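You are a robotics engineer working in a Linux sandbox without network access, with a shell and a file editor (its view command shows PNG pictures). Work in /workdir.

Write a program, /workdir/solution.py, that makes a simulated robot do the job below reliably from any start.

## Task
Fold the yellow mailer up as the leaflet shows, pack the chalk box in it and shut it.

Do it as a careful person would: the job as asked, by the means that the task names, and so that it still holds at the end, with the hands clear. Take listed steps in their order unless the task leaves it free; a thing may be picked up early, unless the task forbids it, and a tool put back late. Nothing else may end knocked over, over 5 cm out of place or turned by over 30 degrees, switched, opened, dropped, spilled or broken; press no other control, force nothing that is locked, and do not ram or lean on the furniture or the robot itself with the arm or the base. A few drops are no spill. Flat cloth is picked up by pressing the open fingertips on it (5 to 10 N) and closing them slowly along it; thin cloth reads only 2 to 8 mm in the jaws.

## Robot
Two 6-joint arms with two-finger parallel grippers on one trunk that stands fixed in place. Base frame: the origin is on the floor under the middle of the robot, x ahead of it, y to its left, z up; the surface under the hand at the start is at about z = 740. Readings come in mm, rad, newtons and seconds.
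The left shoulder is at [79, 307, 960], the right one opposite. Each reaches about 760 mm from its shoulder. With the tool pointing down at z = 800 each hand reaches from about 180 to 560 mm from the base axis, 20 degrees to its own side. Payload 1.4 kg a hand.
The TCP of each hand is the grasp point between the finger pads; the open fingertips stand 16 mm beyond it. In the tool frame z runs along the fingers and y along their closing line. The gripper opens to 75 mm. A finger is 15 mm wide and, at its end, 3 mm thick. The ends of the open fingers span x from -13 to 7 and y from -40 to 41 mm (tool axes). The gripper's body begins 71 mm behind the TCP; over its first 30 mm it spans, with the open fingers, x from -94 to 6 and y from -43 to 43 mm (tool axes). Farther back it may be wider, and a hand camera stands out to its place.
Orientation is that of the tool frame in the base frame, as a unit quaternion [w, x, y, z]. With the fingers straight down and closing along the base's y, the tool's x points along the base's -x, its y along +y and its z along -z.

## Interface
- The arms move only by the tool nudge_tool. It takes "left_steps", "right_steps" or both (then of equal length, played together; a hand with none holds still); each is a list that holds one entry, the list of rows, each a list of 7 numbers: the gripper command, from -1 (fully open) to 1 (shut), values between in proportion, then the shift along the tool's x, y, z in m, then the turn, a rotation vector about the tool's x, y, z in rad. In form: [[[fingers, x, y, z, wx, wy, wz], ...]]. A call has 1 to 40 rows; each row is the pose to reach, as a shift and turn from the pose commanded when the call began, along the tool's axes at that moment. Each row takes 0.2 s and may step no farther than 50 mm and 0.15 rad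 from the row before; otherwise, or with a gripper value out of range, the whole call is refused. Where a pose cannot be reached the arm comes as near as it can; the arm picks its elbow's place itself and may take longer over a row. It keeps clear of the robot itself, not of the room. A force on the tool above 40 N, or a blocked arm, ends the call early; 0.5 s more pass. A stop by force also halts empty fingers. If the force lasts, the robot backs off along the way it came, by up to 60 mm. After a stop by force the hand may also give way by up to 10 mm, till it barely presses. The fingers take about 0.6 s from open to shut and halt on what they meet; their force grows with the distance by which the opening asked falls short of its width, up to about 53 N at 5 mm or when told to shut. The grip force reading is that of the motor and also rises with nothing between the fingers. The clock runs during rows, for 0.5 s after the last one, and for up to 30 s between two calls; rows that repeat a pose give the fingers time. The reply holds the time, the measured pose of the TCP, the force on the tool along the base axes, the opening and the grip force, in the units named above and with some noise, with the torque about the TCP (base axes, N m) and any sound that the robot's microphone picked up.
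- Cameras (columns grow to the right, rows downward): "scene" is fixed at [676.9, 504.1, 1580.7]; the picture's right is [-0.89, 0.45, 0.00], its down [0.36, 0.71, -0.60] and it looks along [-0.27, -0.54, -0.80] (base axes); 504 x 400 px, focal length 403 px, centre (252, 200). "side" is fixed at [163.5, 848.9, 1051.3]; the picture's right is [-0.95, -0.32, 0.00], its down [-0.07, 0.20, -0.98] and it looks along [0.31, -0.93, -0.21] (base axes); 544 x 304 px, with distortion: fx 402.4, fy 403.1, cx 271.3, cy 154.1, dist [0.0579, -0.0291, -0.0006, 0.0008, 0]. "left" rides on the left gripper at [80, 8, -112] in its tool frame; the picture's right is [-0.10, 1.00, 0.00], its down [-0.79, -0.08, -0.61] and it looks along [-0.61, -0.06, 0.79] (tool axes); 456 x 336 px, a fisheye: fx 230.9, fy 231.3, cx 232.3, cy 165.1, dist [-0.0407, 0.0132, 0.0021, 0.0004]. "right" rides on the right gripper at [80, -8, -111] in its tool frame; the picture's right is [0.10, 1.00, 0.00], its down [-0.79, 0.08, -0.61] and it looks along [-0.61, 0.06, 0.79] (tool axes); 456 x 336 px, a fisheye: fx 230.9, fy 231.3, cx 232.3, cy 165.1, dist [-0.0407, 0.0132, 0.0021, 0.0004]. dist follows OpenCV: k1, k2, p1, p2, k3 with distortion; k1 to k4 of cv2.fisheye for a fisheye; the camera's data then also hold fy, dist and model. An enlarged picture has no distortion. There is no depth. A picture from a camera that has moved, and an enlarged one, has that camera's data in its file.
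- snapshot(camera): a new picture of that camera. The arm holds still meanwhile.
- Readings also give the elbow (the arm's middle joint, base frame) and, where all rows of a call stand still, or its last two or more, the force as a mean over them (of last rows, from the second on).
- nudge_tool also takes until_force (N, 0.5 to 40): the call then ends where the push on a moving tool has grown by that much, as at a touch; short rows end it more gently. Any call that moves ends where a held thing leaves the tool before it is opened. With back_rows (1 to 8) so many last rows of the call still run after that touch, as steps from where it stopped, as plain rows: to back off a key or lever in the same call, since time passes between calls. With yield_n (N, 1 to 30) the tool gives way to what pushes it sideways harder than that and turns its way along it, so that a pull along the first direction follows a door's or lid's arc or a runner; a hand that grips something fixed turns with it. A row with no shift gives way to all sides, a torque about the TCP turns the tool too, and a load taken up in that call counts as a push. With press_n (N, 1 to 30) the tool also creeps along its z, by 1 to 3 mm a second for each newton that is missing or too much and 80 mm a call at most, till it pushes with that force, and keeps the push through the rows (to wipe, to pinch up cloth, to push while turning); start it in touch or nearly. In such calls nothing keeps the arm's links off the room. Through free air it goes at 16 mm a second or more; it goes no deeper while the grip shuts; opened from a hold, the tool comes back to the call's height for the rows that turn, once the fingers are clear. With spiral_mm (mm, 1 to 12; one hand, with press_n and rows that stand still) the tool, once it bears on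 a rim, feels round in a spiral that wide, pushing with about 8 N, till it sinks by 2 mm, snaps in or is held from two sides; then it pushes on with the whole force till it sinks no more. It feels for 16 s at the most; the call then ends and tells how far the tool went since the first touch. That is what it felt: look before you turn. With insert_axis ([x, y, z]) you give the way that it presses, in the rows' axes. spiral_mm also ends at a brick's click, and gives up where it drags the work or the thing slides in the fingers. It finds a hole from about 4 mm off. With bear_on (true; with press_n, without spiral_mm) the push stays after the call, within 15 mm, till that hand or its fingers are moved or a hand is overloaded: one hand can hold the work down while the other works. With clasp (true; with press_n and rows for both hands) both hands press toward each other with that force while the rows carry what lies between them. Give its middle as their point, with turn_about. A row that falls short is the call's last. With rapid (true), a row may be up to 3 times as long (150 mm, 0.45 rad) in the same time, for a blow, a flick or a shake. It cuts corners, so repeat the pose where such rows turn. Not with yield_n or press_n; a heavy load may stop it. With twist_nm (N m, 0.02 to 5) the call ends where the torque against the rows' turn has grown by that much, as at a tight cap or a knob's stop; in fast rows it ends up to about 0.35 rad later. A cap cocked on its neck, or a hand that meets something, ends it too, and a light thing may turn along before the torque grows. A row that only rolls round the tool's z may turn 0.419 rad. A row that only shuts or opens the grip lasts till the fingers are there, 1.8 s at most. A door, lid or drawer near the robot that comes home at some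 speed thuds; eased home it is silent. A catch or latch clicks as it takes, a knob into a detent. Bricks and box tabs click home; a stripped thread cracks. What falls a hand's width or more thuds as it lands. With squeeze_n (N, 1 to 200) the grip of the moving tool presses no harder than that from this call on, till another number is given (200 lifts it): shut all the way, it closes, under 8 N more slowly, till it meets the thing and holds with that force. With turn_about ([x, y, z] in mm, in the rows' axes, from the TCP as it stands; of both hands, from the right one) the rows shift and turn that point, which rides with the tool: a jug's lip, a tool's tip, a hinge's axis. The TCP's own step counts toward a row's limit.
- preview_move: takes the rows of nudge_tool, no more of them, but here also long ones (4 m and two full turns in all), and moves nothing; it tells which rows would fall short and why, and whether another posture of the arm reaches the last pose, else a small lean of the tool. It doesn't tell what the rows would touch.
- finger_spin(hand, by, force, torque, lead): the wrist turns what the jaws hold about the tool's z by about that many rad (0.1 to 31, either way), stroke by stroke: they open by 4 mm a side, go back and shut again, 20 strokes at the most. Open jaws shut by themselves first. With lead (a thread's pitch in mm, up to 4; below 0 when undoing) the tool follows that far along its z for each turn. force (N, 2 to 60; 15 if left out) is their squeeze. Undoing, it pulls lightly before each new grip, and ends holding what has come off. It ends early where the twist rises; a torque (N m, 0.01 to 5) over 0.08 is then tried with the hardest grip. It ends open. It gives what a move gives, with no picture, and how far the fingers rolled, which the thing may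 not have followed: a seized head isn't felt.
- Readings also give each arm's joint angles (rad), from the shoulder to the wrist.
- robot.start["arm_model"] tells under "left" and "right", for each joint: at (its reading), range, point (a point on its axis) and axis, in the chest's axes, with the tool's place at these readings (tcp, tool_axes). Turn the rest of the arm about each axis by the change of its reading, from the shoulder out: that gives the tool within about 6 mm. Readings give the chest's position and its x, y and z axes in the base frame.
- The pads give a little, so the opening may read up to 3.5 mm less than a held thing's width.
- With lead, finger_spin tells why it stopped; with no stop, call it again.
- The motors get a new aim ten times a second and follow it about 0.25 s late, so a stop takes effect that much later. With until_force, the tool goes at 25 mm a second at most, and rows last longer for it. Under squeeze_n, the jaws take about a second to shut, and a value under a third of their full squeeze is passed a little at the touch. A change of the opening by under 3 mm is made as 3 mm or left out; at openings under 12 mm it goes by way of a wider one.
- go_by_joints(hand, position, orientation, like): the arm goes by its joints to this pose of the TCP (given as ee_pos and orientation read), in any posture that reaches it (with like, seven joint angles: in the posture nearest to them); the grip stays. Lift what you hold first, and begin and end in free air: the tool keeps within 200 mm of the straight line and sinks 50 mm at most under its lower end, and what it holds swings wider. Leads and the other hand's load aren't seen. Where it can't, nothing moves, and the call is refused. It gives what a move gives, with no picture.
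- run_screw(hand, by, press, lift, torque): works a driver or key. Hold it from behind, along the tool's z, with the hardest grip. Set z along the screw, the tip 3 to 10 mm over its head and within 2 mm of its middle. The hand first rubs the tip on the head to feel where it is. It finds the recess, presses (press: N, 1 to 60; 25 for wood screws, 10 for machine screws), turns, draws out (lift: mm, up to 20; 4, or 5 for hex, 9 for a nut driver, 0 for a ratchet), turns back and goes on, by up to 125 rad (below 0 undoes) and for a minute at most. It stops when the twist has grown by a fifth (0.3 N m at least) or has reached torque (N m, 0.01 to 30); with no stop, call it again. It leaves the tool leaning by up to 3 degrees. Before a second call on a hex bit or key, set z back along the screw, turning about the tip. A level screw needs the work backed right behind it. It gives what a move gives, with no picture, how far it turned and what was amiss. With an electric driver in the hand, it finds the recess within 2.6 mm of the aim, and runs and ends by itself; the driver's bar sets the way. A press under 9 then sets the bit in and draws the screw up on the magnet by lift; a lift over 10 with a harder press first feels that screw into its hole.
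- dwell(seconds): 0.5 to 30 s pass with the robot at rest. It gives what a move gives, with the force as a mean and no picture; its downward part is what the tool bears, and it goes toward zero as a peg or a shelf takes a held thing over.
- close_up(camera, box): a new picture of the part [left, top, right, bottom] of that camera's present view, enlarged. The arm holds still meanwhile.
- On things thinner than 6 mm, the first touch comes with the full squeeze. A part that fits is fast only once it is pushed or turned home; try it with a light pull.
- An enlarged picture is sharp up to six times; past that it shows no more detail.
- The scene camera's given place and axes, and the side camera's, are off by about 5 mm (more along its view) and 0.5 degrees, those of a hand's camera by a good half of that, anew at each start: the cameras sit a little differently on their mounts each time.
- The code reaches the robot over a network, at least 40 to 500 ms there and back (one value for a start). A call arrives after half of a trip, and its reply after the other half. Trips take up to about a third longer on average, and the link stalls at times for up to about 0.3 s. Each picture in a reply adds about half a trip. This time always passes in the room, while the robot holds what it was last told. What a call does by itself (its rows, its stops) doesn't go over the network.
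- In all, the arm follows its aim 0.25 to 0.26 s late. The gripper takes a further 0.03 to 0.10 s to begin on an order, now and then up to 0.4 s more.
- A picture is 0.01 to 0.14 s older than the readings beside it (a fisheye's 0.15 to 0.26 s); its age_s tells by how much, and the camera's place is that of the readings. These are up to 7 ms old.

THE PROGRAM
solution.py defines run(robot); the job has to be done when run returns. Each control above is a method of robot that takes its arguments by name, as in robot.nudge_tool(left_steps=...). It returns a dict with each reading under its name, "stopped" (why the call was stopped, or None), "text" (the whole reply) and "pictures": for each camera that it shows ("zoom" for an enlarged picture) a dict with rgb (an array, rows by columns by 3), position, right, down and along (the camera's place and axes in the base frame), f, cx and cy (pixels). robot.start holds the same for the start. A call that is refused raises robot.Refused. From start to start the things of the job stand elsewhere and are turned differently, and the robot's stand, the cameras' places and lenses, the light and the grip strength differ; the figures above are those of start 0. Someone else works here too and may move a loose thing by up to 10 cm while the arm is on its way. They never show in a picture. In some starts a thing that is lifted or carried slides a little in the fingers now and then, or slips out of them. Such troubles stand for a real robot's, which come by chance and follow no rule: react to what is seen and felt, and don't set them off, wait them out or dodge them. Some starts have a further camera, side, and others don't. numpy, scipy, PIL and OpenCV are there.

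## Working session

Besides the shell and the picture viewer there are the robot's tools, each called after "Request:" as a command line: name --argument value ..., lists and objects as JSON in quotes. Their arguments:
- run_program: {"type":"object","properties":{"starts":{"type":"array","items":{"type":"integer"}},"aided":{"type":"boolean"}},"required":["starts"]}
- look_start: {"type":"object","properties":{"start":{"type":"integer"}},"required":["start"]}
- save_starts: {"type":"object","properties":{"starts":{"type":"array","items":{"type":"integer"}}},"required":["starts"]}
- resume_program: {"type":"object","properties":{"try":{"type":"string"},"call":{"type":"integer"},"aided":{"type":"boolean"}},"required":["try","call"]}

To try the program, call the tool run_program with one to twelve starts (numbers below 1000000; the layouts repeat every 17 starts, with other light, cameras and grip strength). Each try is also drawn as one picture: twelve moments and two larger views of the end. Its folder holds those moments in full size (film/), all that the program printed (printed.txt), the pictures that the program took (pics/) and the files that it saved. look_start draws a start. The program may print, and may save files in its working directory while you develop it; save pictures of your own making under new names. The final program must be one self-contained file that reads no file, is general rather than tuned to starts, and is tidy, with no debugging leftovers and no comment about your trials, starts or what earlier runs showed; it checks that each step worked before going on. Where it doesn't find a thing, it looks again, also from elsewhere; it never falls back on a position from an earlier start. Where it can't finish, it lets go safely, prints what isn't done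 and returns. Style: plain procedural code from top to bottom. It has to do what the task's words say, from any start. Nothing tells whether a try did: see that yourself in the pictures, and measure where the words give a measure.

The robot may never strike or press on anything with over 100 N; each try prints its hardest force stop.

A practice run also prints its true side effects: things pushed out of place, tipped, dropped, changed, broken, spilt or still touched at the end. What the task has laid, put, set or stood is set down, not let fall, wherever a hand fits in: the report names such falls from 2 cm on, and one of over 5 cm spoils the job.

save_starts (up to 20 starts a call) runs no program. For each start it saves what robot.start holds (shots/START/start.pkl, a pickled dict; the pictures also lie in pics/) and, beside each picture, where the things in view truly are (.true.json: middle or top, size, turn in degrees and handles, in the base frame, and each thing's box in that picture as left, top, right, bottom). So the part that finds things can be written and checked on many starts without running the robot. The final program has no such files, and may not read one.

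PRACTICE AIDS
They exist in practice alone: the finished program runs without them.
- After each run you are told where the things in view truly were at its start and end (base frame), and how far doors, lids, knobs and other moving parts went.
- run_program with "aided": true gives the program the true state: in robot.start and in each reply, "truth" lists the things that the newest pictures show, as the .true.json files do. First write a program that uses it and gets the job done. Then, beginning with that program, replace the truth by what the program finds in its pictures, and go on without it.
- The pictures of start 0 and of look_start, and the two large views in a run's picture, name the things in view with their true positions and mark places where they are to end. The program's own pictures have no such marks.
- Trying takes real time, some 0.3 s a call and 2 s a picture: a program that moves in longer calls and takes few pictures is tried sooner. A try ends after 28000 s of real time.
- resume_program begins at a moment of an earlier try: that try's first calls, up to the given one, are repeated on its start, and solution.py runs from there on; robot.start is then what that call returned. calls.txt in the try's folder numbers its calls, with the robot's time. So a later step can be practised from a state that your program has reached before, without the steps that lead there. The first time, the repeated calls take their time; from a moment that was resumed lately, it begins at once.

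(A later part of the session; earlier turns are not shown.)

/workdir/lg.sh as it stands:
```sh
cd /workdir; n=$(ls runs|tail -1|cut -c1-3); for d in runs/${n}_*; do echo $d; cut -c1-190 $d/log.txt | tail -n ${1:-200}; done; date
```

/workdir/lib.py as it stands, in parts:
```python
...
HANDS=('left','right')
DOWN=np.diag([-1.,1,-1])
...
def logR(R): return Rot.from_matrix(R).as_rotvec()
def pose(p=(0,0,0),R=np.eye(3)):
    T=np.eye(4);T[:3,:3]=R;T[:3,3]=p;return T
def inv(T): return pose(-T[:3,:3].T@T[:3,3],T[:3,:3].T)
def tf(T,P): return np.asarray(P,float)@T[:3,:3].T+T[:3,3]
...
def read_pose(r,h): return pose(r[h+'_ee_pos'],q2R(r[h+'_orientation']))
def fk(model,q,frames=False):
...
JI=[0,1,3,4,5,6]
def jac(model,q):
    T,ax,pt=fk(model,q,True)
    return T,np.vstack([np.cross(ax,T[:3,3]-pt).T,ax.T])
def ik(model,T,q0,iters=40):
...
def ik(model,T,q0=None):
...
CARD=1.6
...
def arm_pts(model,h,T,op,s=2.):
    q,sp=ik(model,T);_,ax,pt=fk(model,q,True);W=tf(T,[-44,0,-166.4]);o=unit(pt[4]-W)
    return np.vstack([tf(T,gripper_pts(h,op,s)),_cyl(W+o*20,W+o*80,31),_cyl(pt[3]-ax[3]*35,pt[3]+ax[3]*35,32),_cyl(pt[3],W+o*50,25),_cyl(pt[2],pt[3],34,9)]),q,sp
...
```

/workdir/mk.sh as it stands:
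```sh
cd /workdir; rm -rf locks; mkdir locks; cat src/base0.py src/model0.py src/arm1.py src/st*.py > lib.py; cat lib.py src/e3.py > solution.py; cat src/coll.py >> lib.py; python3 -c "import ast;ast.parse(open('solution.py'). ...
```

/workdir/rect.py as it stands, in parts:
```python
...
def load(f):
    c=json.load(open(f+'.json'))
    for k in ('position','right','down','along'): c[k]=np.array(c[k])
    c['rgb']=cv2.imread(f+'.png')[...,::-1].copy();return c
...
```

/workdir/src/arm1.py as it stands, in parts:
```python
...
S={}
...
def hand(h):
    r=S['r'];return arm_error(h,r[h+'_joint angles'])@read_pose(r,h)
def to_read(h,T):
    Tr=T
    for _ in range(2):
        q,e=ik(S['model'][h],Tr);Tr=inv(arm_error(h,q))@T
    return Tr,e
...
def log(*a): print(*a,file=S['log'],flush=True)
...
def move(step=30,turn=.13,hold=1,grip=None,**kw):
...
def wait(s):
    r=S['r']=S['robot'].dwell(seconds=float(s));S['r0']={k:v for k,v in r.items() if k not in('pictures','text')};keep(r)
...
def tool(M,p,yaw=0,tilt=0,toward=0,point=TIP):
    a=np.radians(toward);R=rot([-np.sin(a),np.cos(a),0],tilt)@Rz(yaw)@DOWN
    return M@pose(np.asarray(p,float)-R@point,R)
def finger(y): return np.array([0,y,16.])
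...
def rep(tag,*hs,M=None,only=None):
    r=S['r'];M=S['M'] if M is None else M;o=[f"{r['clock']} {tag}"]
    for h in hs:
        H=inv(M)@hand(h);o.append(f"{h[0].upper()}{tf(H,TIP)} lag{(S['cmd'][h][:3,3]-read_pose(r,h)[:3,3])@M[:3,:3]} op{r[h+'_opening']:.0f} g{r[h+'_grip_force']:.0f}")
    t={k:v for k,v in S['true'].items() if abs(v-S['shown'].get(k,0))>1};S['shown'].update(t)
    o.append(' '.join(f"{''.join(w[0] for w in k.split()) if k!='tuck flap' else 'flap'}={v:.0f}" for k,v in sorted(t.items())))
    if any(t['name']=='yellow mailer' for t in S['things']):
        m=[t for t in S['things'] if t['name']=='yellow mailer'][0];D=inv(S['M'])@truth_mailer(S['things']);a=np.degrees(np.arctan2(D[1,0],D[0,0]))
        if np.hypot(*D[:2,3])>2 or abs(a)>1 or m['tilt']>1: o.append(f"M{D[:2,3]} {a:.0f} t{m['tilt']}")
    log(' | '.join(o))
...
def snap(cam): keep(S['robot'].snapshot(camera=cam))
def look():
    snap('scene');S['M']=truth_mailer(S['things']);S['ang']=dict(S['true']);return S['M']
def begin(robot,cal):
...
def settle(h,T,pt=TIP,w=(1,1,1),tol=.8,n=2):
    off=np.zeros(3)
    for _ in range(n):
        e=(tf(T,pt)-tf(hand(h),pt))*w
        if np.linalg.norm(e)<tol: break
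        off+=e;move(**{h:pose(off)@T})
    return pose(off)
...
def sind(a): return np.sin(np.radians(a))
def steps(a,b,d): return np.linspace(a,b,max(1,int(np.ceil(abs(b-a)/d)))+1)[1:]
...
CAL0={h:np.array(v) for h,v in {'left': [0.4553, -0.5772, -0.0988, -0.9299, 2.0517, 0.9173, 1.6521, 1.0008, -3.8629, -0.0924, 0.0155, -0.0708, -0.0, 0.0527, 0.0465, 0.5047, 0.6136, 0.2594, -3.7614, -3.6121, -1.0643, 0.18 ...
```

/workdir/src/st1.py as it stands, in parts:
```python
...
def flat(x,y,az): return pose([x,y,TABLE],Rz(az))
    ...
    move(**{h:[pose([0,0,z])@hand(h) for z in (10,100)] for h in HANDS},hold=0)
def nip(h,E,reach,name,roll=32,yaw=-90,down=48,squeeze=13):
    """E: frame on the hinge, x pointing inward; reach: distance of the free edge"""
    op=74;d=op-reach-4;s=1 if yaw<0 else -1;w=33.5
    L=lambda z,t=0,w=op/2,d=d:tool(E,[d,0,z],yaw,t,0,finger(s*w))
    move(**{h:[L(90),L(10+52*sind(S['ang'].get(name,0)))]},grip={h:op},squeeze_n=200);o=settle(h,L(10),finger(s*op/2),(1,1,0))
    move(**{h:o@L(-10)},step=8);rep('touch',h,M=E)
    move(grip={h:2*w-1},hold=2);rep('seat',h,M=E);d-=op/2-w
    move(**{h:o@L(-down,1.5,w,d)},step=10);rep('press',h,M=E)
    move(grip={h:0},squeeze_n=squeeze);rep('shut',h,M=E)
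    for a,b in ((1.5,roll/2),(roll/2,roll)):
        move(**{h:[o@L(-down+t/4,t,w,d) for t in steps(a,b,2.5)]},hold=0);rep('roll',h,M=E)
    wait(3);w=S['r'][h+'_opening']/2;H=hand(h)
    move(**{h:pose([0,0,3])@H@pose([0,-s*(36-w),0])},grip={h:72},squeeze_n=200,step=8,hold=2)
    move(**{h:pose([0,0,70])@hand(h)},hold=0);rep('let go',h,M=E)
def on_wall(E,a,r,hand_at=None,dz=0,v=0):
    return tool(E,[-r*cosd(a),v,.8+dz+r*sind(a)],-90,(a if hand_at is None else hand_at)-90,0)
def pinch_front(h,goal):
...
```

Request:
run_program --starts '[0,0]' --aided true

```text
start 0: the program ran to its end; ended at 134 s after 60 calls; force stops 5, the hardest at 40 N; side effects: none; picture: runs/024_start0/film.png
truly, at the start (base frame, mm): yellow mailer middle [360.0, -37.0, 741.0], turned -73.0 degrees; chalk box middle [449.0, -312.0, 752.0], turned -96.0 degrees; yellow mailer inside top [363.0, -36.0, 742.0], turned -73.0 degrees; yellow mailer right front ear middle [318.0, -173.0, 741.0], turned to -0.0 degrees (shut 90.0, open 0.0); bed knob middle [284.0, 565.0, 753.0], turned 90.0 degrees; yellow mailer right inner wall middle [413.0, -207.0, 741.0], turned to 0.0 degrees (shut 90.0, open 0.0); yellow mailer right wall top middle [404.0, -180.0, 741.0], turned to 0.0 degrees (shut 90.0, open 0.0); yellow mailer right outer wall middle [396.0, -153.0, 741.0], turned to 0.0 degrees (shut 90.0, open 0.0); bed knob middle [324.0, 615.0, 753.0], turned 90.0 degrees; yellow mailer front wall middle [282.0, -61.0, 741.0], turned to 0.0 degrees (shut 90.0, open 0.0); tennis ball middle [537.0, 387.0, 773.0], turned 82.0 degrees; yellow mailer right back ear middle [471.0, -125.0, 741.0], turned to 0.0 degrees (shut 90.0, open 0.0); crown board middle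 [474.0, 575.0, 744.0], turned -89.0 degrees; shelf divider middle [314.0, 690.0, 767.0], turned -85.0 degrees; yellow mailer back wall middle [438.0, -12.0, 741.0], turned to -0.0 degrees (shut 90.0, open 0.0); yellow mailer left inner wall middle [307.0, 133.0, 741.0], turned to 0.0 degrees (shut 90.0, open 0.0)
truly, at the end (base frame, mm): yellow mailer middle [319.0, -20.0, 741.0], turned -45.0 degrees; chalk box middle [449.0, -312.0, 752.0], turned -96.0 degrees; yellow mailer inside top [322.0, -17.0, 742.0], turned -45.0 degrees; yellow mailer front wall middle [261.0, -78.0, 741.0], turned to 0.4 degrees (shut 90.0, open 0.0); yellow mailer back wall middle [377.0, 38.0, 741.0], turned to -0.0 degrees (shut 90.0, open 0.0); yellow mailer left outer wall middle [233.0, 66.0, 741.0], turned to 0.0 degrees (shut 90.0, open 0.0); yellow mailer left front ear middle [179.0, 6.0, 741.0], turned to 0.7 degrees (shut 90.0, open 0.0); yellow mailer right outer wall middle [405.0, -106.0, 741.0], turned to 0.1 degrees (shut 90.0, open 0.0); yellow mailer left wall top middle [213.0, 86.0, 741.0], turned to -0.0 degrees (shut 90.0, open 0.0); yellow mailer left back ear middle [292.0, 120.0, 741.0], turned to 0.2 degrees (shut 90.0, open 0.0); yellow mailer right front ear middle [345.0, -160.0, 741.0], turned to 0.7 degrees (shut 90.0, open 0.0); yellow mailer right back ear middle [459.0, -47.0, 741.0], turned to 0.5 degrees (shut 90.0, open 0.0); yellow mailer right wall top middle [425.0, -126.0, 741.0], turned to -0.1 degrees (shut 90.0, open 0.0); yellow mailer left inner wall middle [193.0, 106.0, 741.0], turned to -0.0 degrees (shut 90.0, open 0.0); yellow mailer lid middle [434.0, 95.0, 741.0], turned to 0.0 degrees (shut 90.0, open 0.0); yellow mailer right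 inner wall middle [445.0, -146.0, 741.0], turned to -0.1 degrees (shut 90.0, open 0.0)
truly, parts that move: yellow mailer right front ear turns from 90 (shut) to 0 (open) degrees: -0 at the start, -0 to 0.7 on the way, 0.7 at the end; yellow mailer right inner wall turns from 90 (shut) to 0 (open) degrees: 0 at the start, -0.1 to 0 on the way, -0.1 at the end; yellow mailer right wall top turns from 90 (shut) to 0 (open) degrees: 0 at the start, -0.1 to 0 on the way, -0.1 at the end; yellow mailer right outer wall turns from 90 (shut) to 0 (open) degrees: 0 at the start, 0 to 0.7 on the way, 0.1 at the end; yellow mailer front wall turns from 90 (shut) to 0 (open) degrees: 0 at the start, 0 to 0.5 on the way, 0.4 at the end; yellow mailer right back ear turns from 90 (shut) to 0 (open) degrees: 0 at the start, 0 to 0.6 on the way, 0.5 at the end; yellow mailer back wall turns from 90 (shut) to 0 (open) degrees: -0 at the start, -0 to 0.1 on the way, -0 at the end; yellow mailer left inner wall turns from 90 (shut) to 0 (open) degrees: 0 at the start, 0 to 0 on the way, -0 at the end
```

```bash
cd /workdir; sh lg.sh
```

```text
runs/024_start0
instance 0 1798193366.0207577
5.3 over | L[ 83.9 115.7  14.2] lag[-1.8  0.3 -2.2] op0 g36 | R[ -80.8 -117.4   12.5] lag[-1.1  1.4 -0.5] op0 g40 | 
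6.8 press | L[ 83.8 116.2   2.5] lag[ -1.9  -0.2 -12.4] op0 g37 | R[ -80.7 -116.8   -0.8] lag[-1.5  0.8 -9.3] op0 g40 | 
10.2 slid | L[88.6 89.4  2.7] lag[ -6.9  25.4 -12.2] op0 g36 | R[ -96.1 -116.7   -0.2] lag[13.6  1.  -9.5] op0 g40 |  | M[24.8 60.1] 18 t0
11.8 slid | L[ 87.2 106.5   2.9] lag[-12.   34.4 -12.2] op0 g36 | R[ -77.4 -115.4   -0.1] lag[ 9.2  0.3 -9.7] op0 g40 |  | M[28.7 70.7] 23 t0
M [365.7  39.8] 40.58691167122882
22.3 touch | L[-18.6  -2.    1.9] lag[  0.4   1.6 -12. ] op74 g0 | 
23.8 seat | L[-18.1  -2.2   1.7] lag[ -0.    1.7 -11.7] op66 g2 | 
25.4 press | L[-17.3  -2.3   0.1] lag[ -0.9   2.2 -47.2] op66 g1 | 
STOP stopped in row 1 (left hand): the force on the tool passed its limit at 40 N (the readings are from after the stop); the commanded pose is now the measured one
28.7 shut | L[-12.4   0.8   4.2] lag[0. 0. 0.] op42 g0 | 
STOP stopped in row 4 (left hand): the force on the tool passed its limit at 40 N (the readings are from after the stop); the commanded pose is now the measured one
30.2 roll | L[-7.6  0.3  4.5] lag[0. 0. 0.] op30 g0 |  | M[-2.2 -0.9] 0 t0
33.0 roll | L[-11.7  -9.7   2.6] lag[ -0.7   9.  -21.7] op0 g0 |  | M[-18.6  -3.9] 1 t0
40.3 let go | L[-43.8 -15.4  92. ] lag[-0.6  2.8  5.8] op73 g0 |  | M[-21.5  -4.4] 1 t0
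40.3 nipped | 
46.7 touch | L[-18.7  -3.1   2.4] lag[  2.2   5.9 -12.3] op72 g0 | 
48.1 seat | L[-17.5  -3.1   1.7] lag[  1.1   6.  -11.6] op66 g0 | 
49.8 press | L[-16.8  -3.   -0.3] lag[  0.4   6.2 -46.7] op66 g0 | 
56.1 shut | L[-11.4  -3.1  -0.2] lag[ -4.9   6.4 -46.7] op48 g9 | 
STOP stopped in row 3 (left hand): the force on the tool passed its limit at 40 N (the readings are from after the stop); the commanded pose is now the measured one
57.4 roll | L[-4.3  0.8  5.7] lag[0. 0. 0.] op41 g0 | 
60.2 roll | L[-9.7 -9.5  1.6] lag[ -1.   12.1 -20.7] op0 g40 |  | M[-22.1  -3.3] 1 t0
67.5 let go | L[-43.9 -12.8  91.5] lag[0.9 0.9 6.8] op72 g0 |  | M[-26.9  -3.8] 2 t0
67.5 nipped | 
73.9 touch | L[-18.5   1.3   2.3] lag[  2.5   2.7 -12.3] op72 g0 | 
75.4 seat | L[-17.    0.9   1.6] lag[  1.2   3.  -11.6] op66 g0 | 
77.0 press | L[-16.5   0.8  -0.4] lag[  0.8   3.5 -46.7] op66 g0 | 
STOP stopped in row 2 (left hand): the force on the tool passed its limit at 40 N (the readings are from after the stop); the commanded pose is now the measured one
83.1 shut | L[-7.1  4.3  4.7] lag[0. 0. 0.] op36 g0 | 
STOP stopped in row 4 (left hand): the force on the tool passed its limit at 40 N (the readings are from after the stop); the commanded pose is now the measured one
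84.6 roll | L[-2.6  2.1  5.1] lag[0. 0. 0.] op25 g0 |  | M[-2.2 -0.8] 0 t0
87.3 roll | L[-13.   -9.    1.9] lag[  2.6  12.7 -20.9] op0 g10 |  | M[-22.1  -3.8] 1 t0
94.9 let go | L[-48.2 -13.4  91.9] lag[1.9 1.3 6.2] op72 g0 |  | M[-26.6  -4.6] 1 t0
94.9 nipped | 
UNREACH left -2.19
NOTE left ["ow 9 (row 9: the arm would meet the robot's body; short by 4.0 mm and 0.087 rad)"]
UNREACH left -2.3
NOTE left ["w 2 (row 2: the arm would meet the robot's body; short by 25.0 mm and 0.122 rad)"]
UNREACH left -2.43
NOTE left ["w 1 (row 1: the arm would meet the robot's body; short by 28.0 mm and 0.105 rad)"]
UNREACH left -2.25
NOTE left ["ow 1 (row 1: the arm would meet the robot's body; short by 7.0 mm and 0.017 rad)"]
100.3 around | L[-54.2  -4.5  45.6] lag[0. 0. 0.] op26 g0 | 
101.7 pinch | L[-54.   -4.9  44.5] lag[-0.2  0.4  1.2] op0 g41 | 
missed
UNREACH left -0.01
NOTE left ["ow 1 (row 1: the arm would meet the robot's body; short by 9.0 mm and 0.105 rad)"]
102.8 turned | L[-52.8  91.4  46.3] lag[0. 0. 0.] op0 g41 |  | M[-60.1  31.2] -45 t0
107.4 folded | L[25.4  0.1  7.9] lag[ 0.7 -0.3 -0.1] op0 g41 |  | M[-60.1  31.3] -45 t0
128.0 held | L[25.5  0.2  7.8] lag[ 0.6 -0.4 -0. ] op0 g41 |  | M[-60.1  31.3] -45 t0
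133.8 free | L[ -3.3   2.3 117.4] lag[-0.8 -2.4  3.3] op30 g0 |  | M[-60.1  31.2] -45 t0
133.8 front | 
end 1798193575.8281446
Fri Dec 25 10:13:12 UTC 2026
```

```bash
cd /workdir; cat > kq.py <<'E'
exec(open('lib.py').read())
st=pickle.load(open('shots/0/start.pkl','rb'));model=st['arm_model']
np.set_printoptions(precision=2)
X=[];Y=[]
for run in('023','024'):
    H=pickle.load(open(f'runs/{run}_start0/hist.pkl','rb'))
    for t,b in H.items():
        d=pickle.loads(b);r=d['r0']
        for h in HANDS:
            q=np.array(r[h+'_joint angles']);T,J=jac(model[h],q)
            qr=ik(model[h],read_pose(r,h))[0];qc=ik(model[h],d['cmd'][h])[0];dq=(qc-qr)[JI]
            tau=J[:3].T@np.array(r[h+'_ft_force'])/1000+J[3:].T@np.array(r[h+'_torque'])
            X.append(dq);Y.append(tau)
            if h=='left' and run=='024' and t<60 and t>20 and np.abs(dq).max()>.02: print(t,np.array(r[h+'_ft_force']),np.array(r[h+'_torque']),dq,tau)
X=np.array(X);Y=np.array(Y)
for j in range(6):
    k=np.abs(X[:,j])>1e-6;a=-(X[k,j]@Y[k,j])/(X[k,j]@X[k,j]);print(j,round(a,1),'res',np.std(Y[k,j]+a*X[k,j]).round(2),'max',np.abs(Y[k,j]).max().round(1))
E
python3 kq.py
```

```text
22.3 [-0.7  0.5  5.1] [ 0.08 -0.17 -0.02] [ 0.    0.03  0.01 -0.03  0.   -0.  ] [ 0.1  -1.59 -0.5   0.39  0.1   0.  ]
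23.8 [-1.7 -0.3  6.5] [ 0.   -0.01 -0.02] [-0.    0.03  0.   -0.03 -0.    0.  ] [ 0.56 -2.01 -0.66  0.51 -0.29  0.06]
25.4 [-2.1 -0.4 24. ] [ 0.47 -0.48  0.04] [-0.01  0.11  0.03 -0.15 -0.02 -0.01] [ 0.63 -7.77 -3.13  1.51  0.17  0.19]
33.0 [ 0.3  3.6 10.4] [ 0.07  0.01 -0.02] [ 0.01  0.04  0.02 -0.04  0.04 -0.02] [-0.93 -3.05 -0.56  1.23 -0.46  0.23]
36.6 [1.8 4.  9.6] [ 0.1  -0.06  0.  ] [ 0.01  0.04  0.02 -0.04  0.04 -0.02] [-1.46 -3.04 -0.88  0.92 -0.18  0.16]
39.0 [2.  0.7 0.7] [0.01 0.06 0.  ] [ 0.   -0.01 -0.    0.01  0.04 -0.01] [-0.74 -0.39 -0.45 -0.13  0.11 -0.01]
40.3 [ 6.4 -4.5 -2.5] [ 0.05 -0.01 -0.01] [ 0.   -0.01 -0.01  0.03  0.01  0.01] [-0.89 -0.01 -1.99 -1.68  0.23 -0.12]
43.2 [-0.4  0.3 -0.1] [-0.01  0.01 -0.02] [ 0.    0.   -0.01  0.03  0.01  0.  ] [ 0.08  0.13  0.2   0.11 -0.04 -0.02]
44.2 [ 1.4 -1.5 -0.1] [0.03 0.03 0.01] [ 0.   -0.01 -0.01  0.03  0.01  0.  ] [-0.11 -0.33 -0.74 -0.45  0.03  0.01]
45.3 [-0.6  0.1 -0.1] [-0.01  0.02  0.01] [-0.   -0.   -0.01  0.04  0.01 -0.  ] [ 0.15  0.13  0.19  0.11 -0.09  0.03]
46.7 [0.2 0.5 8.2] [ 0.18 -0.17 -0.02] [ 0.    0.03  0.   -0.01  0.01 -0.  ] [-0.14 -2.71 -1.16  0.45  0.22 -0.02]
48.1 [-1.9  1.4  7.6] [ 0.12 -0.13  0.  ] [ 0.    0.03  0.01 -0.02  0.    0.  ] [ 0.26 -2.13 -0.3   0.89 -0.02  0.04]
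49.8 [-3.4  2.  27.7] [ 0.6  -0.65 -0.02] [-0.01  0.1   0.04 -0.14 -0.02 -0.01] [ 0.6  -8.67 -2.82  2.24  0.31  0.11]
56.1 [-0.3  1.7 25.8] [ 0.26 -0.12 -0.02] [ 0.    0.1   0.05 -0.15 -0.02  0.  ] [-0.26 -8.4  -3.27  1.73  0.12  0.  ]
0 67.2 res 0.28 max 2.4
1 77.4 res 0.5 max 9.8
2 68.2 res 0.57 max 4.6
3 12.5 res 0.42 max 2.4
4 7.8 res 0.14 max 0.7
5 8.8 res 0.07 max 0.3
```

```bash
cd /workdir
cat >> src/arm1.py <<'E'
STIFF=np.array([80,80,80,10,10,10.])
FLEX=np.radians([0,.05,.09,.5,.8,0])
def loaded(h,T,force,at,moment=(0,0,0)):
    """The pose to command so that the hand, standing at T, bears on its surroundings with this force (at a point) and moment."""
    model=S['model'][h];q,_=ik(model,to_read(h,T)[0]);F,J=jac(model,q);force=np.asarray(force,float)
    torque=J[:3].T@force/1000+J[3:].T@(np.cross(at-T[:3,3],force)/1000+moment)
    q[JI]+=torque*(1/STIFF+FLEX)
    return fk(model,q)@inv(F)@T
def wrench(h,M):
    r=S['r'];f=np.array(r[h+'_ft_force']);t=np.array(r[h+'_torque'])
    return f@M[:3,:3],t@M[:3,:3]
E
python3 - <<'E'
s=open('/workdir/src/arm1.py').read()
s=s.replace("""op{r[h+'_opening']:.0f} g{r[h+'_grip_force']:.0f}")""","""op{r[h+'_opening']:.0f} g{r[h+'_grip_force']:.0f}")""")
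s=s.replace("""lag{(S['cmd'][h][:3,3]-read_pose(r,h)[:3,3])@M[:3,:3]} op{r[h+'_opening']:.0f}""","""p{np.degrees(np.arctan2(-H[0,2],-H[2,2])):.0f} F{wrench(h,M)[0].round().astype(int)} my{wrench(h,M)[1][1]:.1f} op{r[h+'_opening']:.1f}""")
open('/workdir/src/arm1.py','w').write(s)
s=open('/workdir/src/st1.py').read()
a=s.index('def nip(');b=s.index('def on_wall')
s=s[:a]+'''def nip(h,E,reach,name,roll=32,yaw=-90,down=24,squeeze=10,share=.2,rate=2.5,test=False):
    """E: frame on the hinge, x pointing inward; reach: distance of the free edge"""
    op=74;d=op-reach-4;s=1 if yaw<0 else -1;w=op/2
    G=lambda z,t:tool(E,[d,0,z],yaw,t,0,finger(s*w))
    def L(t,N,k):
        T=G(CARD,t);return loaded(h,o@T,[0,0,-N],tf(T,finger(s*w*k)),E[:3,1]*.008*max(t,0))
    move(**{h:[G(40 if test else 90,0),G(10+52*sind(S['ang'].get(name,0)),0)]},grip={h:op},squeeze_n=200);o=settle(h,G(10,0),finger(s*w),(1,1,0))
    move(**{h:[L(-1.2,0,0),L(-1.2,down,share)]},step=8);rep('press',h,M=E)
    move(grip={h:0},squeeze_n=squeeze);rep('shut',h,M=E);w1=S['r'][h+'_opening']/2;d-=w-w1;w=w1
    move(**{h:[L(t,down,1) for t in steps(-1.2,roll,rate)]},hold=0,turn=.149);rep('roll',h,M=E)
    wait(2 if test else 4);ok=S['r'][h+'_opening']>2*w-12
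    if test and ok: snap('scene')
    rep('held',h,M=E)
    t=0 if test else roll/3
    move(**{h:[L(t,down,1),L(t,0,1)] if ok else pose([0,0,3])@hand(h)},hold=0)
    move(grip={h:op},squeeze_n=200,**{h:pose([0,0,8])@hand(h)},hold=2)
    move(**{h:pose([0,0,30 if test else 70])@hand(h)},hold=0)
'''+s[b:]
open('/workdir/src/st1.py','w').write(s)
E
cat > src/e3.py <<'E'
def run(robot):
    begin(robot,CAL0);look()
    for squeeze,share,down in ((10,.2,24),(6,.2,20),(13,.2,26),(10,-.2,24),(4,0,14),(8,0,20)):
        log('---',squeeze,share,down)
        nip('left',S['M']@pose([-56,40,0]),51.2,'front wall',9,squeeze=squeeze,share=share,down=down,test=True);look()
E
sh mk.sh; head -14 runs/024_start0/calls.txt | tr '\n' ';'
```

```text
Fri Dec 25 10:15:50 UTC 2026
1 1.3 s nudge_tool;2 1.4 s snapshot;3 5.3 s nudge_tool;4 6.8 s nudge_tool;5 10.2 s nudge_tool;6 11.8 s nudge_tool;7 13.7 s nudge_tool;8 15.8 s nudge_tool;9 15.9 s snapshot;10 18.8 s nudge_tool;11 19.9 s nudge_tool;12 20.9 s nudge_tool;13 22.3 s nudge_tool;14 23.8 s nudge_tool;
```

Request:
resume_program --try "runs/024_start0" --call 8 --aided true

```text
start 0: the program ran to its end; ended at 131 s after 63 calls; force stops 0; side effects: none; picture: runs/025_start0/film.png
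truly, at the start (base frame, mm): yellow mailer middle [360.0, -37.0, 741.0], turned -73.0 degrees; chalk box middle [449.0, -312.0, 752.0], turned -96.0 degrees; yellow mailer inside top [363.0, -36.0, 742.0], turned -73.0 degrees; yellow mailer right front ear middle [318.0, -173.0, 741.0], turned to -0.0 degrees (shut 90.0, open 0.0); bed knob middle [284.0, 565.0, 753.0], turned 90.0 degrees; yellow mailer right inner wall middle [413.0, -207.0, 741.0], turned to 0.0 degrees (shut 90.0, open 0.0); yellow mailer right wall top middle [404.0, -180.0, 741.0], turned to 0.0 degrees (shut 90.0, open 0.0); yellow mailer right outer wall middle [396.0, -153.0, 741.0], turned to 0.0 degrees (shut 90.0, open 0.0); bed knob middle [324.0, 615.0, 753.0], turned 90.0 degrees; yellow mailer front wall middle [282.0, -61.0, 741.0], turned to 0.0 degrees (shut 90.0, open 0.0); tennis ball middle [537.0, 387.0, 773.0], turned 82.0 degrees; yellow mailer right back ear middle [471.0, -125.0, 741.0], turned to 0.0 degrees (shut 90.0, open 0.0); crown board middle [474.0, 575.0, 744.0], turned -89.0 degrees; shelf divider middle [314.0, 690.0, 767.0], turned -85.0 degrees; yellow mailer back wall middle [438.0, -12.0, 741.0], turned to -0.0 degrees (shut 90.0, open 0.0); yellow mailer left inner wall middle [307.0, 133.0, 741.0], turned to 0.0 degrees (shut 90.0, open 0.0)
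truly, at the end (base frame, mm): yellow mailer middle [367.0, 41.0, 741.0], turned -51.0 degrees; chalk box middle [449.0, -312.0, 752.0], turned -96.0 degrees; yellow mailer inside top [370.0, 44.0, 742.0], turned -51.0 degrees; yellow mailer front wall middle [304.0, -10.0, 742.0], turned to 1.2 degrees (shut 90.0, open 0.0); yellow mailer left front ear middle [230.0, 82.0, 742.0], turned to 0.0 degrees (shut 90.0, open 0.0); yellow mailer left outer wall middle [290.0, 136.0, 741.0], turned to 0.0 degrees (shut 90.0, open 0.0); yellow mailer left wall top middle [272.0, 158.0, 741.0], turned to 0.0 degrees (shut 90.0, open 0.0); yellow mailer left inner wall middle [254.0, 179.0, 741.0], turned to -0.0 degrees (shut 90.0, open 0.0); yellow mailer right front ear middle [379.0, -101.0, 742.0], turned to 0.3 degrees (shut 90.0, open 0.0); yellow mailer back wall middle [430.0, 93.0, 741.0], turned to -0.0 degrees (shut 90.0, open 0.0); yellow mailer left back ear middle [355.0, 183.0, 741.0], turned to 0.2 degrees (shut 90.0, open 0.0); yellow mailer right outer wall middle [444.0, -53.0, 741.0], turned to 0.2 degrees (shut 90.0, open 0.0); yellow mailer right wall top middle [462.0, -75.0, 741.0], turned to -0.1 degrees (shut 90.0, open 0.0); yellow mailer right back ear middle [504.0, 1.0, 741.0], turned to 0.3 degrees (shut 90.0, open 0.0); yellow mailer right inner wall middle [480.0, -97.0, 741.0], turned to -0.0 degrees (shut 90.0, open 0.0); yellow mailer lid middle [493.0, 144.0, 741.0], turned to 0.0 degrees (shut 90.0, open 0.0)
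truly, parts that move: yellow mailer right front ear turns from 90 (shut) to 0 (open) degrees: -0 at the start, -0 to 0.3 on the way, 0.3 at the end; yellow mailer right inner wall turns from 90 (shut) to 0 (open) degrees: 0 at the start, 0 to 0 on the way, -0 at the end; yellow mailer right wall top turns from 90 (shut) to 0 (open) degrees: 0 at the start, -0.1 to 0 on the way, -0.1 at the end; yellow mailer right outer wall turns from 90 (shut) to 0 (open) degrees: 0 at the start, 0 to 0.3 on the way, 0.2 at the end; yellow mailer front wall turns from 90 (shut) to 0 (open) degrees: 0 at the start, 0 to 13.4 on the way, 1.2 at the end; yellow mailer right back ear turns from 90 (shut) to 0 (open) degrees: 0 at the start, 0 to 0.3 on the way, 0.3 at the end; yellow mailer back wall turns from 90 (shut) to 0 (open) degrees: -0 at the start, -0 to -0 on the way, -0 at the end; yellow mailer left inner wall turns from 90 (shut) to 0 (open) degrees: 0 at the start, 0 to 0 on the way, -0 at the end
```

```bash
cd /workdir; sh lg.sh
```

```text
runs/025_start0
resumed /workdir/runs/024_start0/hist.pkl
--- 10 0.2 24
21.4 press | L[-17.4   0.4  -0.9] p-1 F[ 0 -1 25] my-0.1 op73.7 g0 | 
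27.2 shut | L[-18.6   0.3  -1.1] p-2 F[-1  0 24] my-0.1 op68.3 g8 | 
29.0 roll | L[-17.8   0.3   5.1] p8 F[-1 -1 25] my-1.2 op67.8 g6 | fw=13
31.6 held | L[-18.    0.5   5.2] p8 F[-1  0 25] my-1.0 op67.0 g10 | 
--- 6 0.2 20
39.8 press | L[-17.5  -0.4  -0.7] p-1 F[ 0  1 20] my-0.3 op73.7 g0 | fw=0
45.6 shut | L[-17.6  -0.4  -0.7] p-2 F[-1  1 20] my-0.3 op71.3 g4 | 
47.4 roll | L[-17.9  -0.3   5.5] p8 F[-2  4 21] my-0.9 op66.2 g10 | fw=13
50.0 held | L[-17.9  -0.4   5.5] p8 F[-1  0 21] my-0.9 op65.9 g10 | 
--- 13 0.2 26
58.8 press | L[-17.    0.9  -1.1] p-1 F[-1  2 27] my-0.1 op73.4 g0 | fw=1
64.7 shut | L[-17.2   1.   -1.1] p-1 F[ 0  1 28] my-0.3 op71.6 g14 | 
66.4 roll | L[-15.6   0.8   4.7] p7 F[-3  0 26] my-1.2 op70.7 g10 | fw=13
69.0 held | L[-15.7   0.9   4.6] p7 F[-2  1 27] my-1.2 op70.7 g10 | 
--- 10 -0.2 24
78.7 press | L[-15.    0.4  -0.8] p-2 F[ 0  0 25] my0.3 op73.7 g0 | fw=0
84.6 shut | L[-16.7   0.4  -0.9] p-2 F[-1  0 25] my-0.1 op67.5 g10 | 
86.4 roll | L[-17.5   0.2   5.1] p8 F[-1 -3 24] my-1.1 op67.0 g7 | fw=13
89.0 held | L[-17.4   0.2   5.1] p8 F[-2  0 25] my-1.1 op67.0 g7 | 
--- 4 0 14
97.0 press | L[-17.1  -0.4   0. ] p-2 F[ 0 -3 14] my-0.1 op74.0 g0 | fw=0
102.9 shut | L[-17.4  -0.3   0. ] p-2 F[ 0 -1 13] my-0.0 op71.3 g3 | 
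105.2 roll | L[-14.5  -0.7   5.1] p8 F[ 2 -4 13] my-0.5 op52.4 g0 | 
107.8 held | L[-3.6 -1.6  2.3] p6 F[ 3  4 14] my-0.2 op14.6 g2 |  | M[-6.8 -0.8] 0 t0
--- 8 0 20
116.2 press | L[-16.7   0.7  -0.6] p-2 F[ 0 -1 23] my0.1 op74.2 g0 | 
122.0 shut | L[-16.6   0.6  -0.5] p-2 F[ 0  0 21] my-0.0 op72.6 g7 | 
124.3 roll | L[-16.1   0.6   5.4] p8 F[-1 -1 21] my-1.0 op70.2 g11 | fw=13
126.9 held | L[-16.1   0.6   5.4] p8 F[-2 -1 20] my-0.9 op70.2 g11 | 
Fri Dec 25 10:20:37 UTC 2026
```

```bash
cd /workdir; sed -i 's/t=0 if test else roll\/3/t=0 if test else roll\/2/' src/st1.py
cat > src/e3.py <<'E'
def probe(robot):
    out=[];rng=np.random.default_rng(0);move(left=pose([380,100,930],DOWN));I=inv(S['cmd']['left'])
    while len(out)<150:
        T=tool(np.eye(4),[rng.uniform(200,340),rng.uniform(-60,120),rng.uniform(745,800)],rng.uniform(-150,50),rng.uniform(20,62),rng.uniform(120,260))
        if ik(S['model']['left'],T)[1]<.1: continue
        D=I@T;r=robot.preview_move(left_steps=[[[0.,*map(float,D[:3,3]/1000),*map(float,logR(D[:3,:3]))]]]);out.append((T,r))
    pickle.dump(out,open('probe.pkl','wb'))
def run(robot):
    begin(robot,CAL0);look()
    nip('left',S['M']@pose([-56,40,0]),51.2,'front wall',35,squeeze=11,share=.1,down=25,rate=4);look();rep('nipped')
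    pinch_front('left',flat(350,40,90));look();rep('front')
    probe(robot)
E
sh mk.sh
```

```text
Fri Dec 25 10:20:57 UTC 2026
```

Request:
resume_program --try "runs/024_start0" --call 8 --aided true

```text
start 0: the program ran to its end; ended at 101 s after 174 calls; force stops 0; side effects: none; picture: runs/026_start0/film.png
truly, at the start (base frame, mm): yellow mailer middle [360.0, -37.0, 741.0], turned -73.0 degrees; chalk box middle [449.0, -312.0, 752.0], turned -96.0 degrees; yellow mailer inside top [363.0, -36.0, 742.0], turned -73.0 degrees; yellow mailer right front ear middle [318.0, -173.0, 741.0], turned to -0.0 degrees (shut 90.0, open 0.0); bed knob middle [284.0, 565.0, 753.0], turned 90.0 degrees; yellow mailer right inner wall middle [413.0, -207.0, 741.0], turned to 0.0 degrees (shut 90.0, open 0.0); yellow mailer right wall top middle [404.0, -180.0, 741.0], turned to 0.0 degrees (shut 90.0, open 0.0); yellow mailer right outer wall middle [396.0, -153.0, 741.0], turned to 0.0 degrees (shut 90.0, open 0.0); bed knob middle [324.0, 615.0, 753.0], turned 90.0 degrees; yellow mailer front wall middle [282.0, -61.0, 741.0], turned to 0.0 degrees (shut 90.0, open 0.0); tennis ball middle [537.0, 387.0, 773.0], turned 82.0 degrees; yellow mailer right back ear middle [471.0, -125.0, 741.0], turned to 0.0 degrees (shut 90.0, open 0.0); crown board middle [474.0, 575.0, 744.0], turned -89.0 degrees; shelf divider middle [314.0, 690.0, 767.0], turned -85.0 degrees; yellow mailer back wall middle [438.0, -12.0, 741.0], turned to -0.0 degrees (shut 90.0, open 0.0); yellow mailer left inner wall middle [307.0, 133.0, 741.0], turned to 0.0 degrees (shut 90.0, open 0.0)
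truly, at the end (base frame, mm): yellow mailer middle [370.0, 44.0, 741.0], turned -50.0 degrees; chalk box middle [449.0, -312.0, 752.0], turned -96.0 degrees; yellow mailer inside top [374.0, 46.0, 742.0], turned -50.0 degrees; yellow mailer back wall middle [433.0, 97.0, 741.0], turned to -0.0 degrees (shut 90.0, open 0.0); yellow mailer left back ear middle [356.0, 186.0, 741.0], turned to 0.2 degrees (shut 90.0, open 0.0); yellow mailer left outer wall middle [292.0, 137.0, 741.0], turned to 0.2 degrees (shut 90.0, open 0.0); yellow mailer left wall top middle [274.0, 159.0, 741.0], turned to 0.0 degrees (shut 90.0, open 0.0); yellow mailer lid middle [495.0, 149.0, 741.0], turned to 0.0 degrees (shut 90.0, open 0.0); yellow mailer front wall middle [308.0, -8.0, 747.0], turned to 13.5 degrees (shut 90.0, open 0.0); yellow mailer left lid wing middle [428.0, 232.0, 741.0], turned to 0.1 degrees (shut 90.0, open 0.0); yellow mailer left front ear middle [234.0, 83.0, 747.0], turned to 0.0 degrees (shut 90.0, open 0.0); yellow mailer left inner wall middle [256.0, 180.0, 741.0], turned to -0.0 degrees (shut 90.0, open 0.0); yellow mailer right back ear middle [508.0, 5.0, 741.0], turned to 0.3 degrees (shut 90.0, open 0.0); yellow mailer right outer wall middle [449.0, -50.0, 741.0], turned to 0.1 degrees (shut 90.0, open 0.0); yellow mailer right lid wing middle [566.0, 68.0, 741.0], turned to 0.1 degrees (shut 90.0, open 0.0); yellow mailer right wall top middle [467.0, -71.0, 741.0], turned to -0.0 degrees (shut 90.0, open 0.0)
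truly, parts that move: yellow mailer right front ear turns from 90 (shut) to 0 (open) degrees: -0 at the start, -0 to -0 on the way, 0 at the end; yellow mailer right inner wall turns from 90 (shut) to 0 (open) degrees: 0 at the start, 0 to 0 on the way, -0 at the end; yellow mailer right wall top turns from 90 (shut) to 0 (open) degrees: 0 at the start, 0 to 0 on the way, -0 at the end; yellow mailer right outer wall turns from 90 (shut) to 0 (open) degrees: 0 at the start, 0 to 0.1 on the way, 0.1 at the end; yellow mailer front wall turns from 90 (shut) to 0 (open) degrees: 0 at the start, 0 to 15.8 on the way, 13.5 at the end; yellow mailer right back ear turns from 90 (shut) to 0 (open) degrees: 0 at the start, 0 to 0.3 on the way, 0.3 at the end; yellow mailer back wall turns from 90 (shut) to 0 (open) degrees: -0 at the start, -0 to -0 on the way, -0 at the end; yellow mailer left inner wall turns from 90 (shut) to 0 (open) degrees: 0 at the start, 0 to 0 on the way, -0 at the end
```

```bash
cd /workdir; sh lg.sh; python3 -c "
import pickle,collections
P=pickle.load(open('runs/026_start0/probe.pkl','rb'))
print(P[0][1].keys())
for T,r in P[:6]: print(r['text'][:300])
"
```

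```text
runs/026_start0
resumed /workdir/runs/024_start0/hist.pkl
22.6 press | L[-17.2   0.7  -1.2] p-1 F[ 0  2 26] my-0.1 op73.7 g0 | 
28.4 shut | L[-17.3   0.7  -1.1] p-1 F[-1  1 26] my-0.2 op70.2 g12 | 
31.6 roll | L[-2.7  0.3 13.4] p33 F[ 0  2 26] my-0.5 op48.3 g0 | fw=16
36.2 held | L[12.4 -1.2  1.3] p30 F[ 5 -1 22] my-0.1 op0.8 g0 |  | M[-4.  -1.1] 0 t0
40.2 nipped | 
NOTE left ["ow 13 (row 13: the arm would meet the robot's body; short by 9.0 mm and 0.0 rad)"]
NOTE left ["row 1 (row 1: the arm would meet the robot's body; short by 27.0 mm and 0.0 rad)"]
NOTE left ["row 1 (row 1: the arm would meet the robot's body; short by 27.0 mm and 0.0 rad)"]
NOTE left ["row 1 (row 1: the arm would meet the robot's body; short by 7.0 mm and 0.0 rad)"]
46.5 around | L[-66.7  -0.8  70.3] p-54 F[1 2 1] my0.0 op26.5 g0 | 
47.9 pinch | L[-66.8  -1.6  69.2] p-54 F[ 0 -1  1] my0.0 op0.0 g37 | 
missed
NOTE left ["w 3 (row 3: the arm would meet the robot's body; short by 25.0 mm and 0.052 rad)"]
49.3 turned | L[36.  37.6 37.2] p-38 F[1 1 1] my0.0 op0.0 g37 |  | M[  3.8 -20.4] -50 t0
54.3 folded | L[23.1 -3.   8.9] p61 F[0 1 1] my-0.0 op0.0 g37 | fw=14 | M[  3.8 -20.6] -50 t0
74.9 held | L[23.3 -2.9  8.7] p61 F[-1  1  2] my-0.1 op0.0 g37 |  | M[  3.8 -20.6] -50 t0
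80.3 free | L[ -1.9  -1.5 116.9] p-1 F[ 2  3 -2] my0.1 op30.0 g0 |  | M[  3.8 -20.4] -50 t0
80.3 front | 
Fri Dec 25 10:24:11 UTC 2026
dict_keys(['stopped', 'text', 'left hand would fall short', 'truth', 'pictures'])
left hand would fall short: row 1 (row 1: the arm would meet the robot's body; short by 18.0 mm and 0.122 rad; no clear posture reaches the last pose from here; it does with the tool turned by [0.087, 0.192, -0.175] rad about the base axes)
left hand would fall short: row 1 (row 1: the arm would meet the robot's body; short by 12.0 mm and 0.122 rad; no clear posture reaches the last pose from here; it does with the tool turned by [0.035, 0.227, 0.14] rad about the base axes)
left hand would fall short: row 1 (row 1: the arm would meet the robot's body; short by 44.0 mm and 0.401 rad; no clear posture reaches the last pose from here)
left hand would fall short: row 1 (row 1: the arm would meet the robot's body; short by 56.0 mm and 0.192 rad; no clear posture reaches the last pose from here; it does with the tool turned by [-0.157, -0.175, -0.105] rad about the base axes)
every row is in reach
left hand would fall short: row 1 (row 1: the arm would meet the robot's body; short by 26.0 mm and 0.087 rad; no clear posture reaches the last pose from here; it does with the tool turned by [-0.122, 0.227, 0.0] rad about the base axes)
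```

```bash
cd /workdir; cat > body.py <<'E'
exec(open('lib.py').read())
st=pickle.load(open('shots/0/start.pkl','rb'));model=st['arm_model']
P=pickle.load(open('runs/026_start0/probe.pkl','rb'))
bad=np.array(["body" in r['text'] for T,r in P]);ok=np.array(['every row' in r['text'] for T,r in P]);print(bad.sum(),ok.sum())
A=[arm_pts(model['left'],'left',T,37,6)[0] for T,r in P];A=[a[(a[:,0]<260)&(a[:,1]<230)] for a in A]
res=[]
for X in range(60,160,10):
  for z0,z1 in((700,860),(700,880),(700,900),(820,880),(840,880),(840,900),(860,900),(820,860)):
    d=np.array([np.hypot(np.maximum(a[:,0]-X,0),np.maximum(np.maximum(z0-a[:,2],a[:,2]-z1),0)).min() if len(a) else 200 for a in A])
    for m in range(5,70,5): res.append((((d<m)&ok).sum()+((d>=m)&bad).sum(),X,z0,z1,m))
print(sorted(res)[:12])
H=pickle.load(open('runs/024_start0/hist.pkl','rb'))
for t in (6.8,10.2,11.8):
    r=pickle.loads(H[t])['r0'];print(r['left_ft_force'],r['right_ft_force'])
E
python3 body.py | sed 's/np.int64//g'
```

```text
90 59
[((3), 150, 700, 860, 10), ((3), 150, 820, 860, 10), ((4), 140, 820, 860, 15), ((4), 150, 700, 860, 5), ((4), 150, 820, 860, 5), ((5), 140, 700, 860, 15), ((6), 130, 820, 860, 25), ((7), 130, 700, 860, 25), ((7), 140, 700, 860, 20), ((7), 140, 820, 860, 20), ((8), 100, 700, 860, 50), ((8), 110, 700, 860, 40)]
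[-1.7, 0.4, 6.1] [-2.2, -1.3, 8.3]
[2.0, -1.1, 5.5] [-3.0, -4.1, 5.8]
[3.5, -1.4, 6.4] [-1.4, -2.6, 4.9]
```

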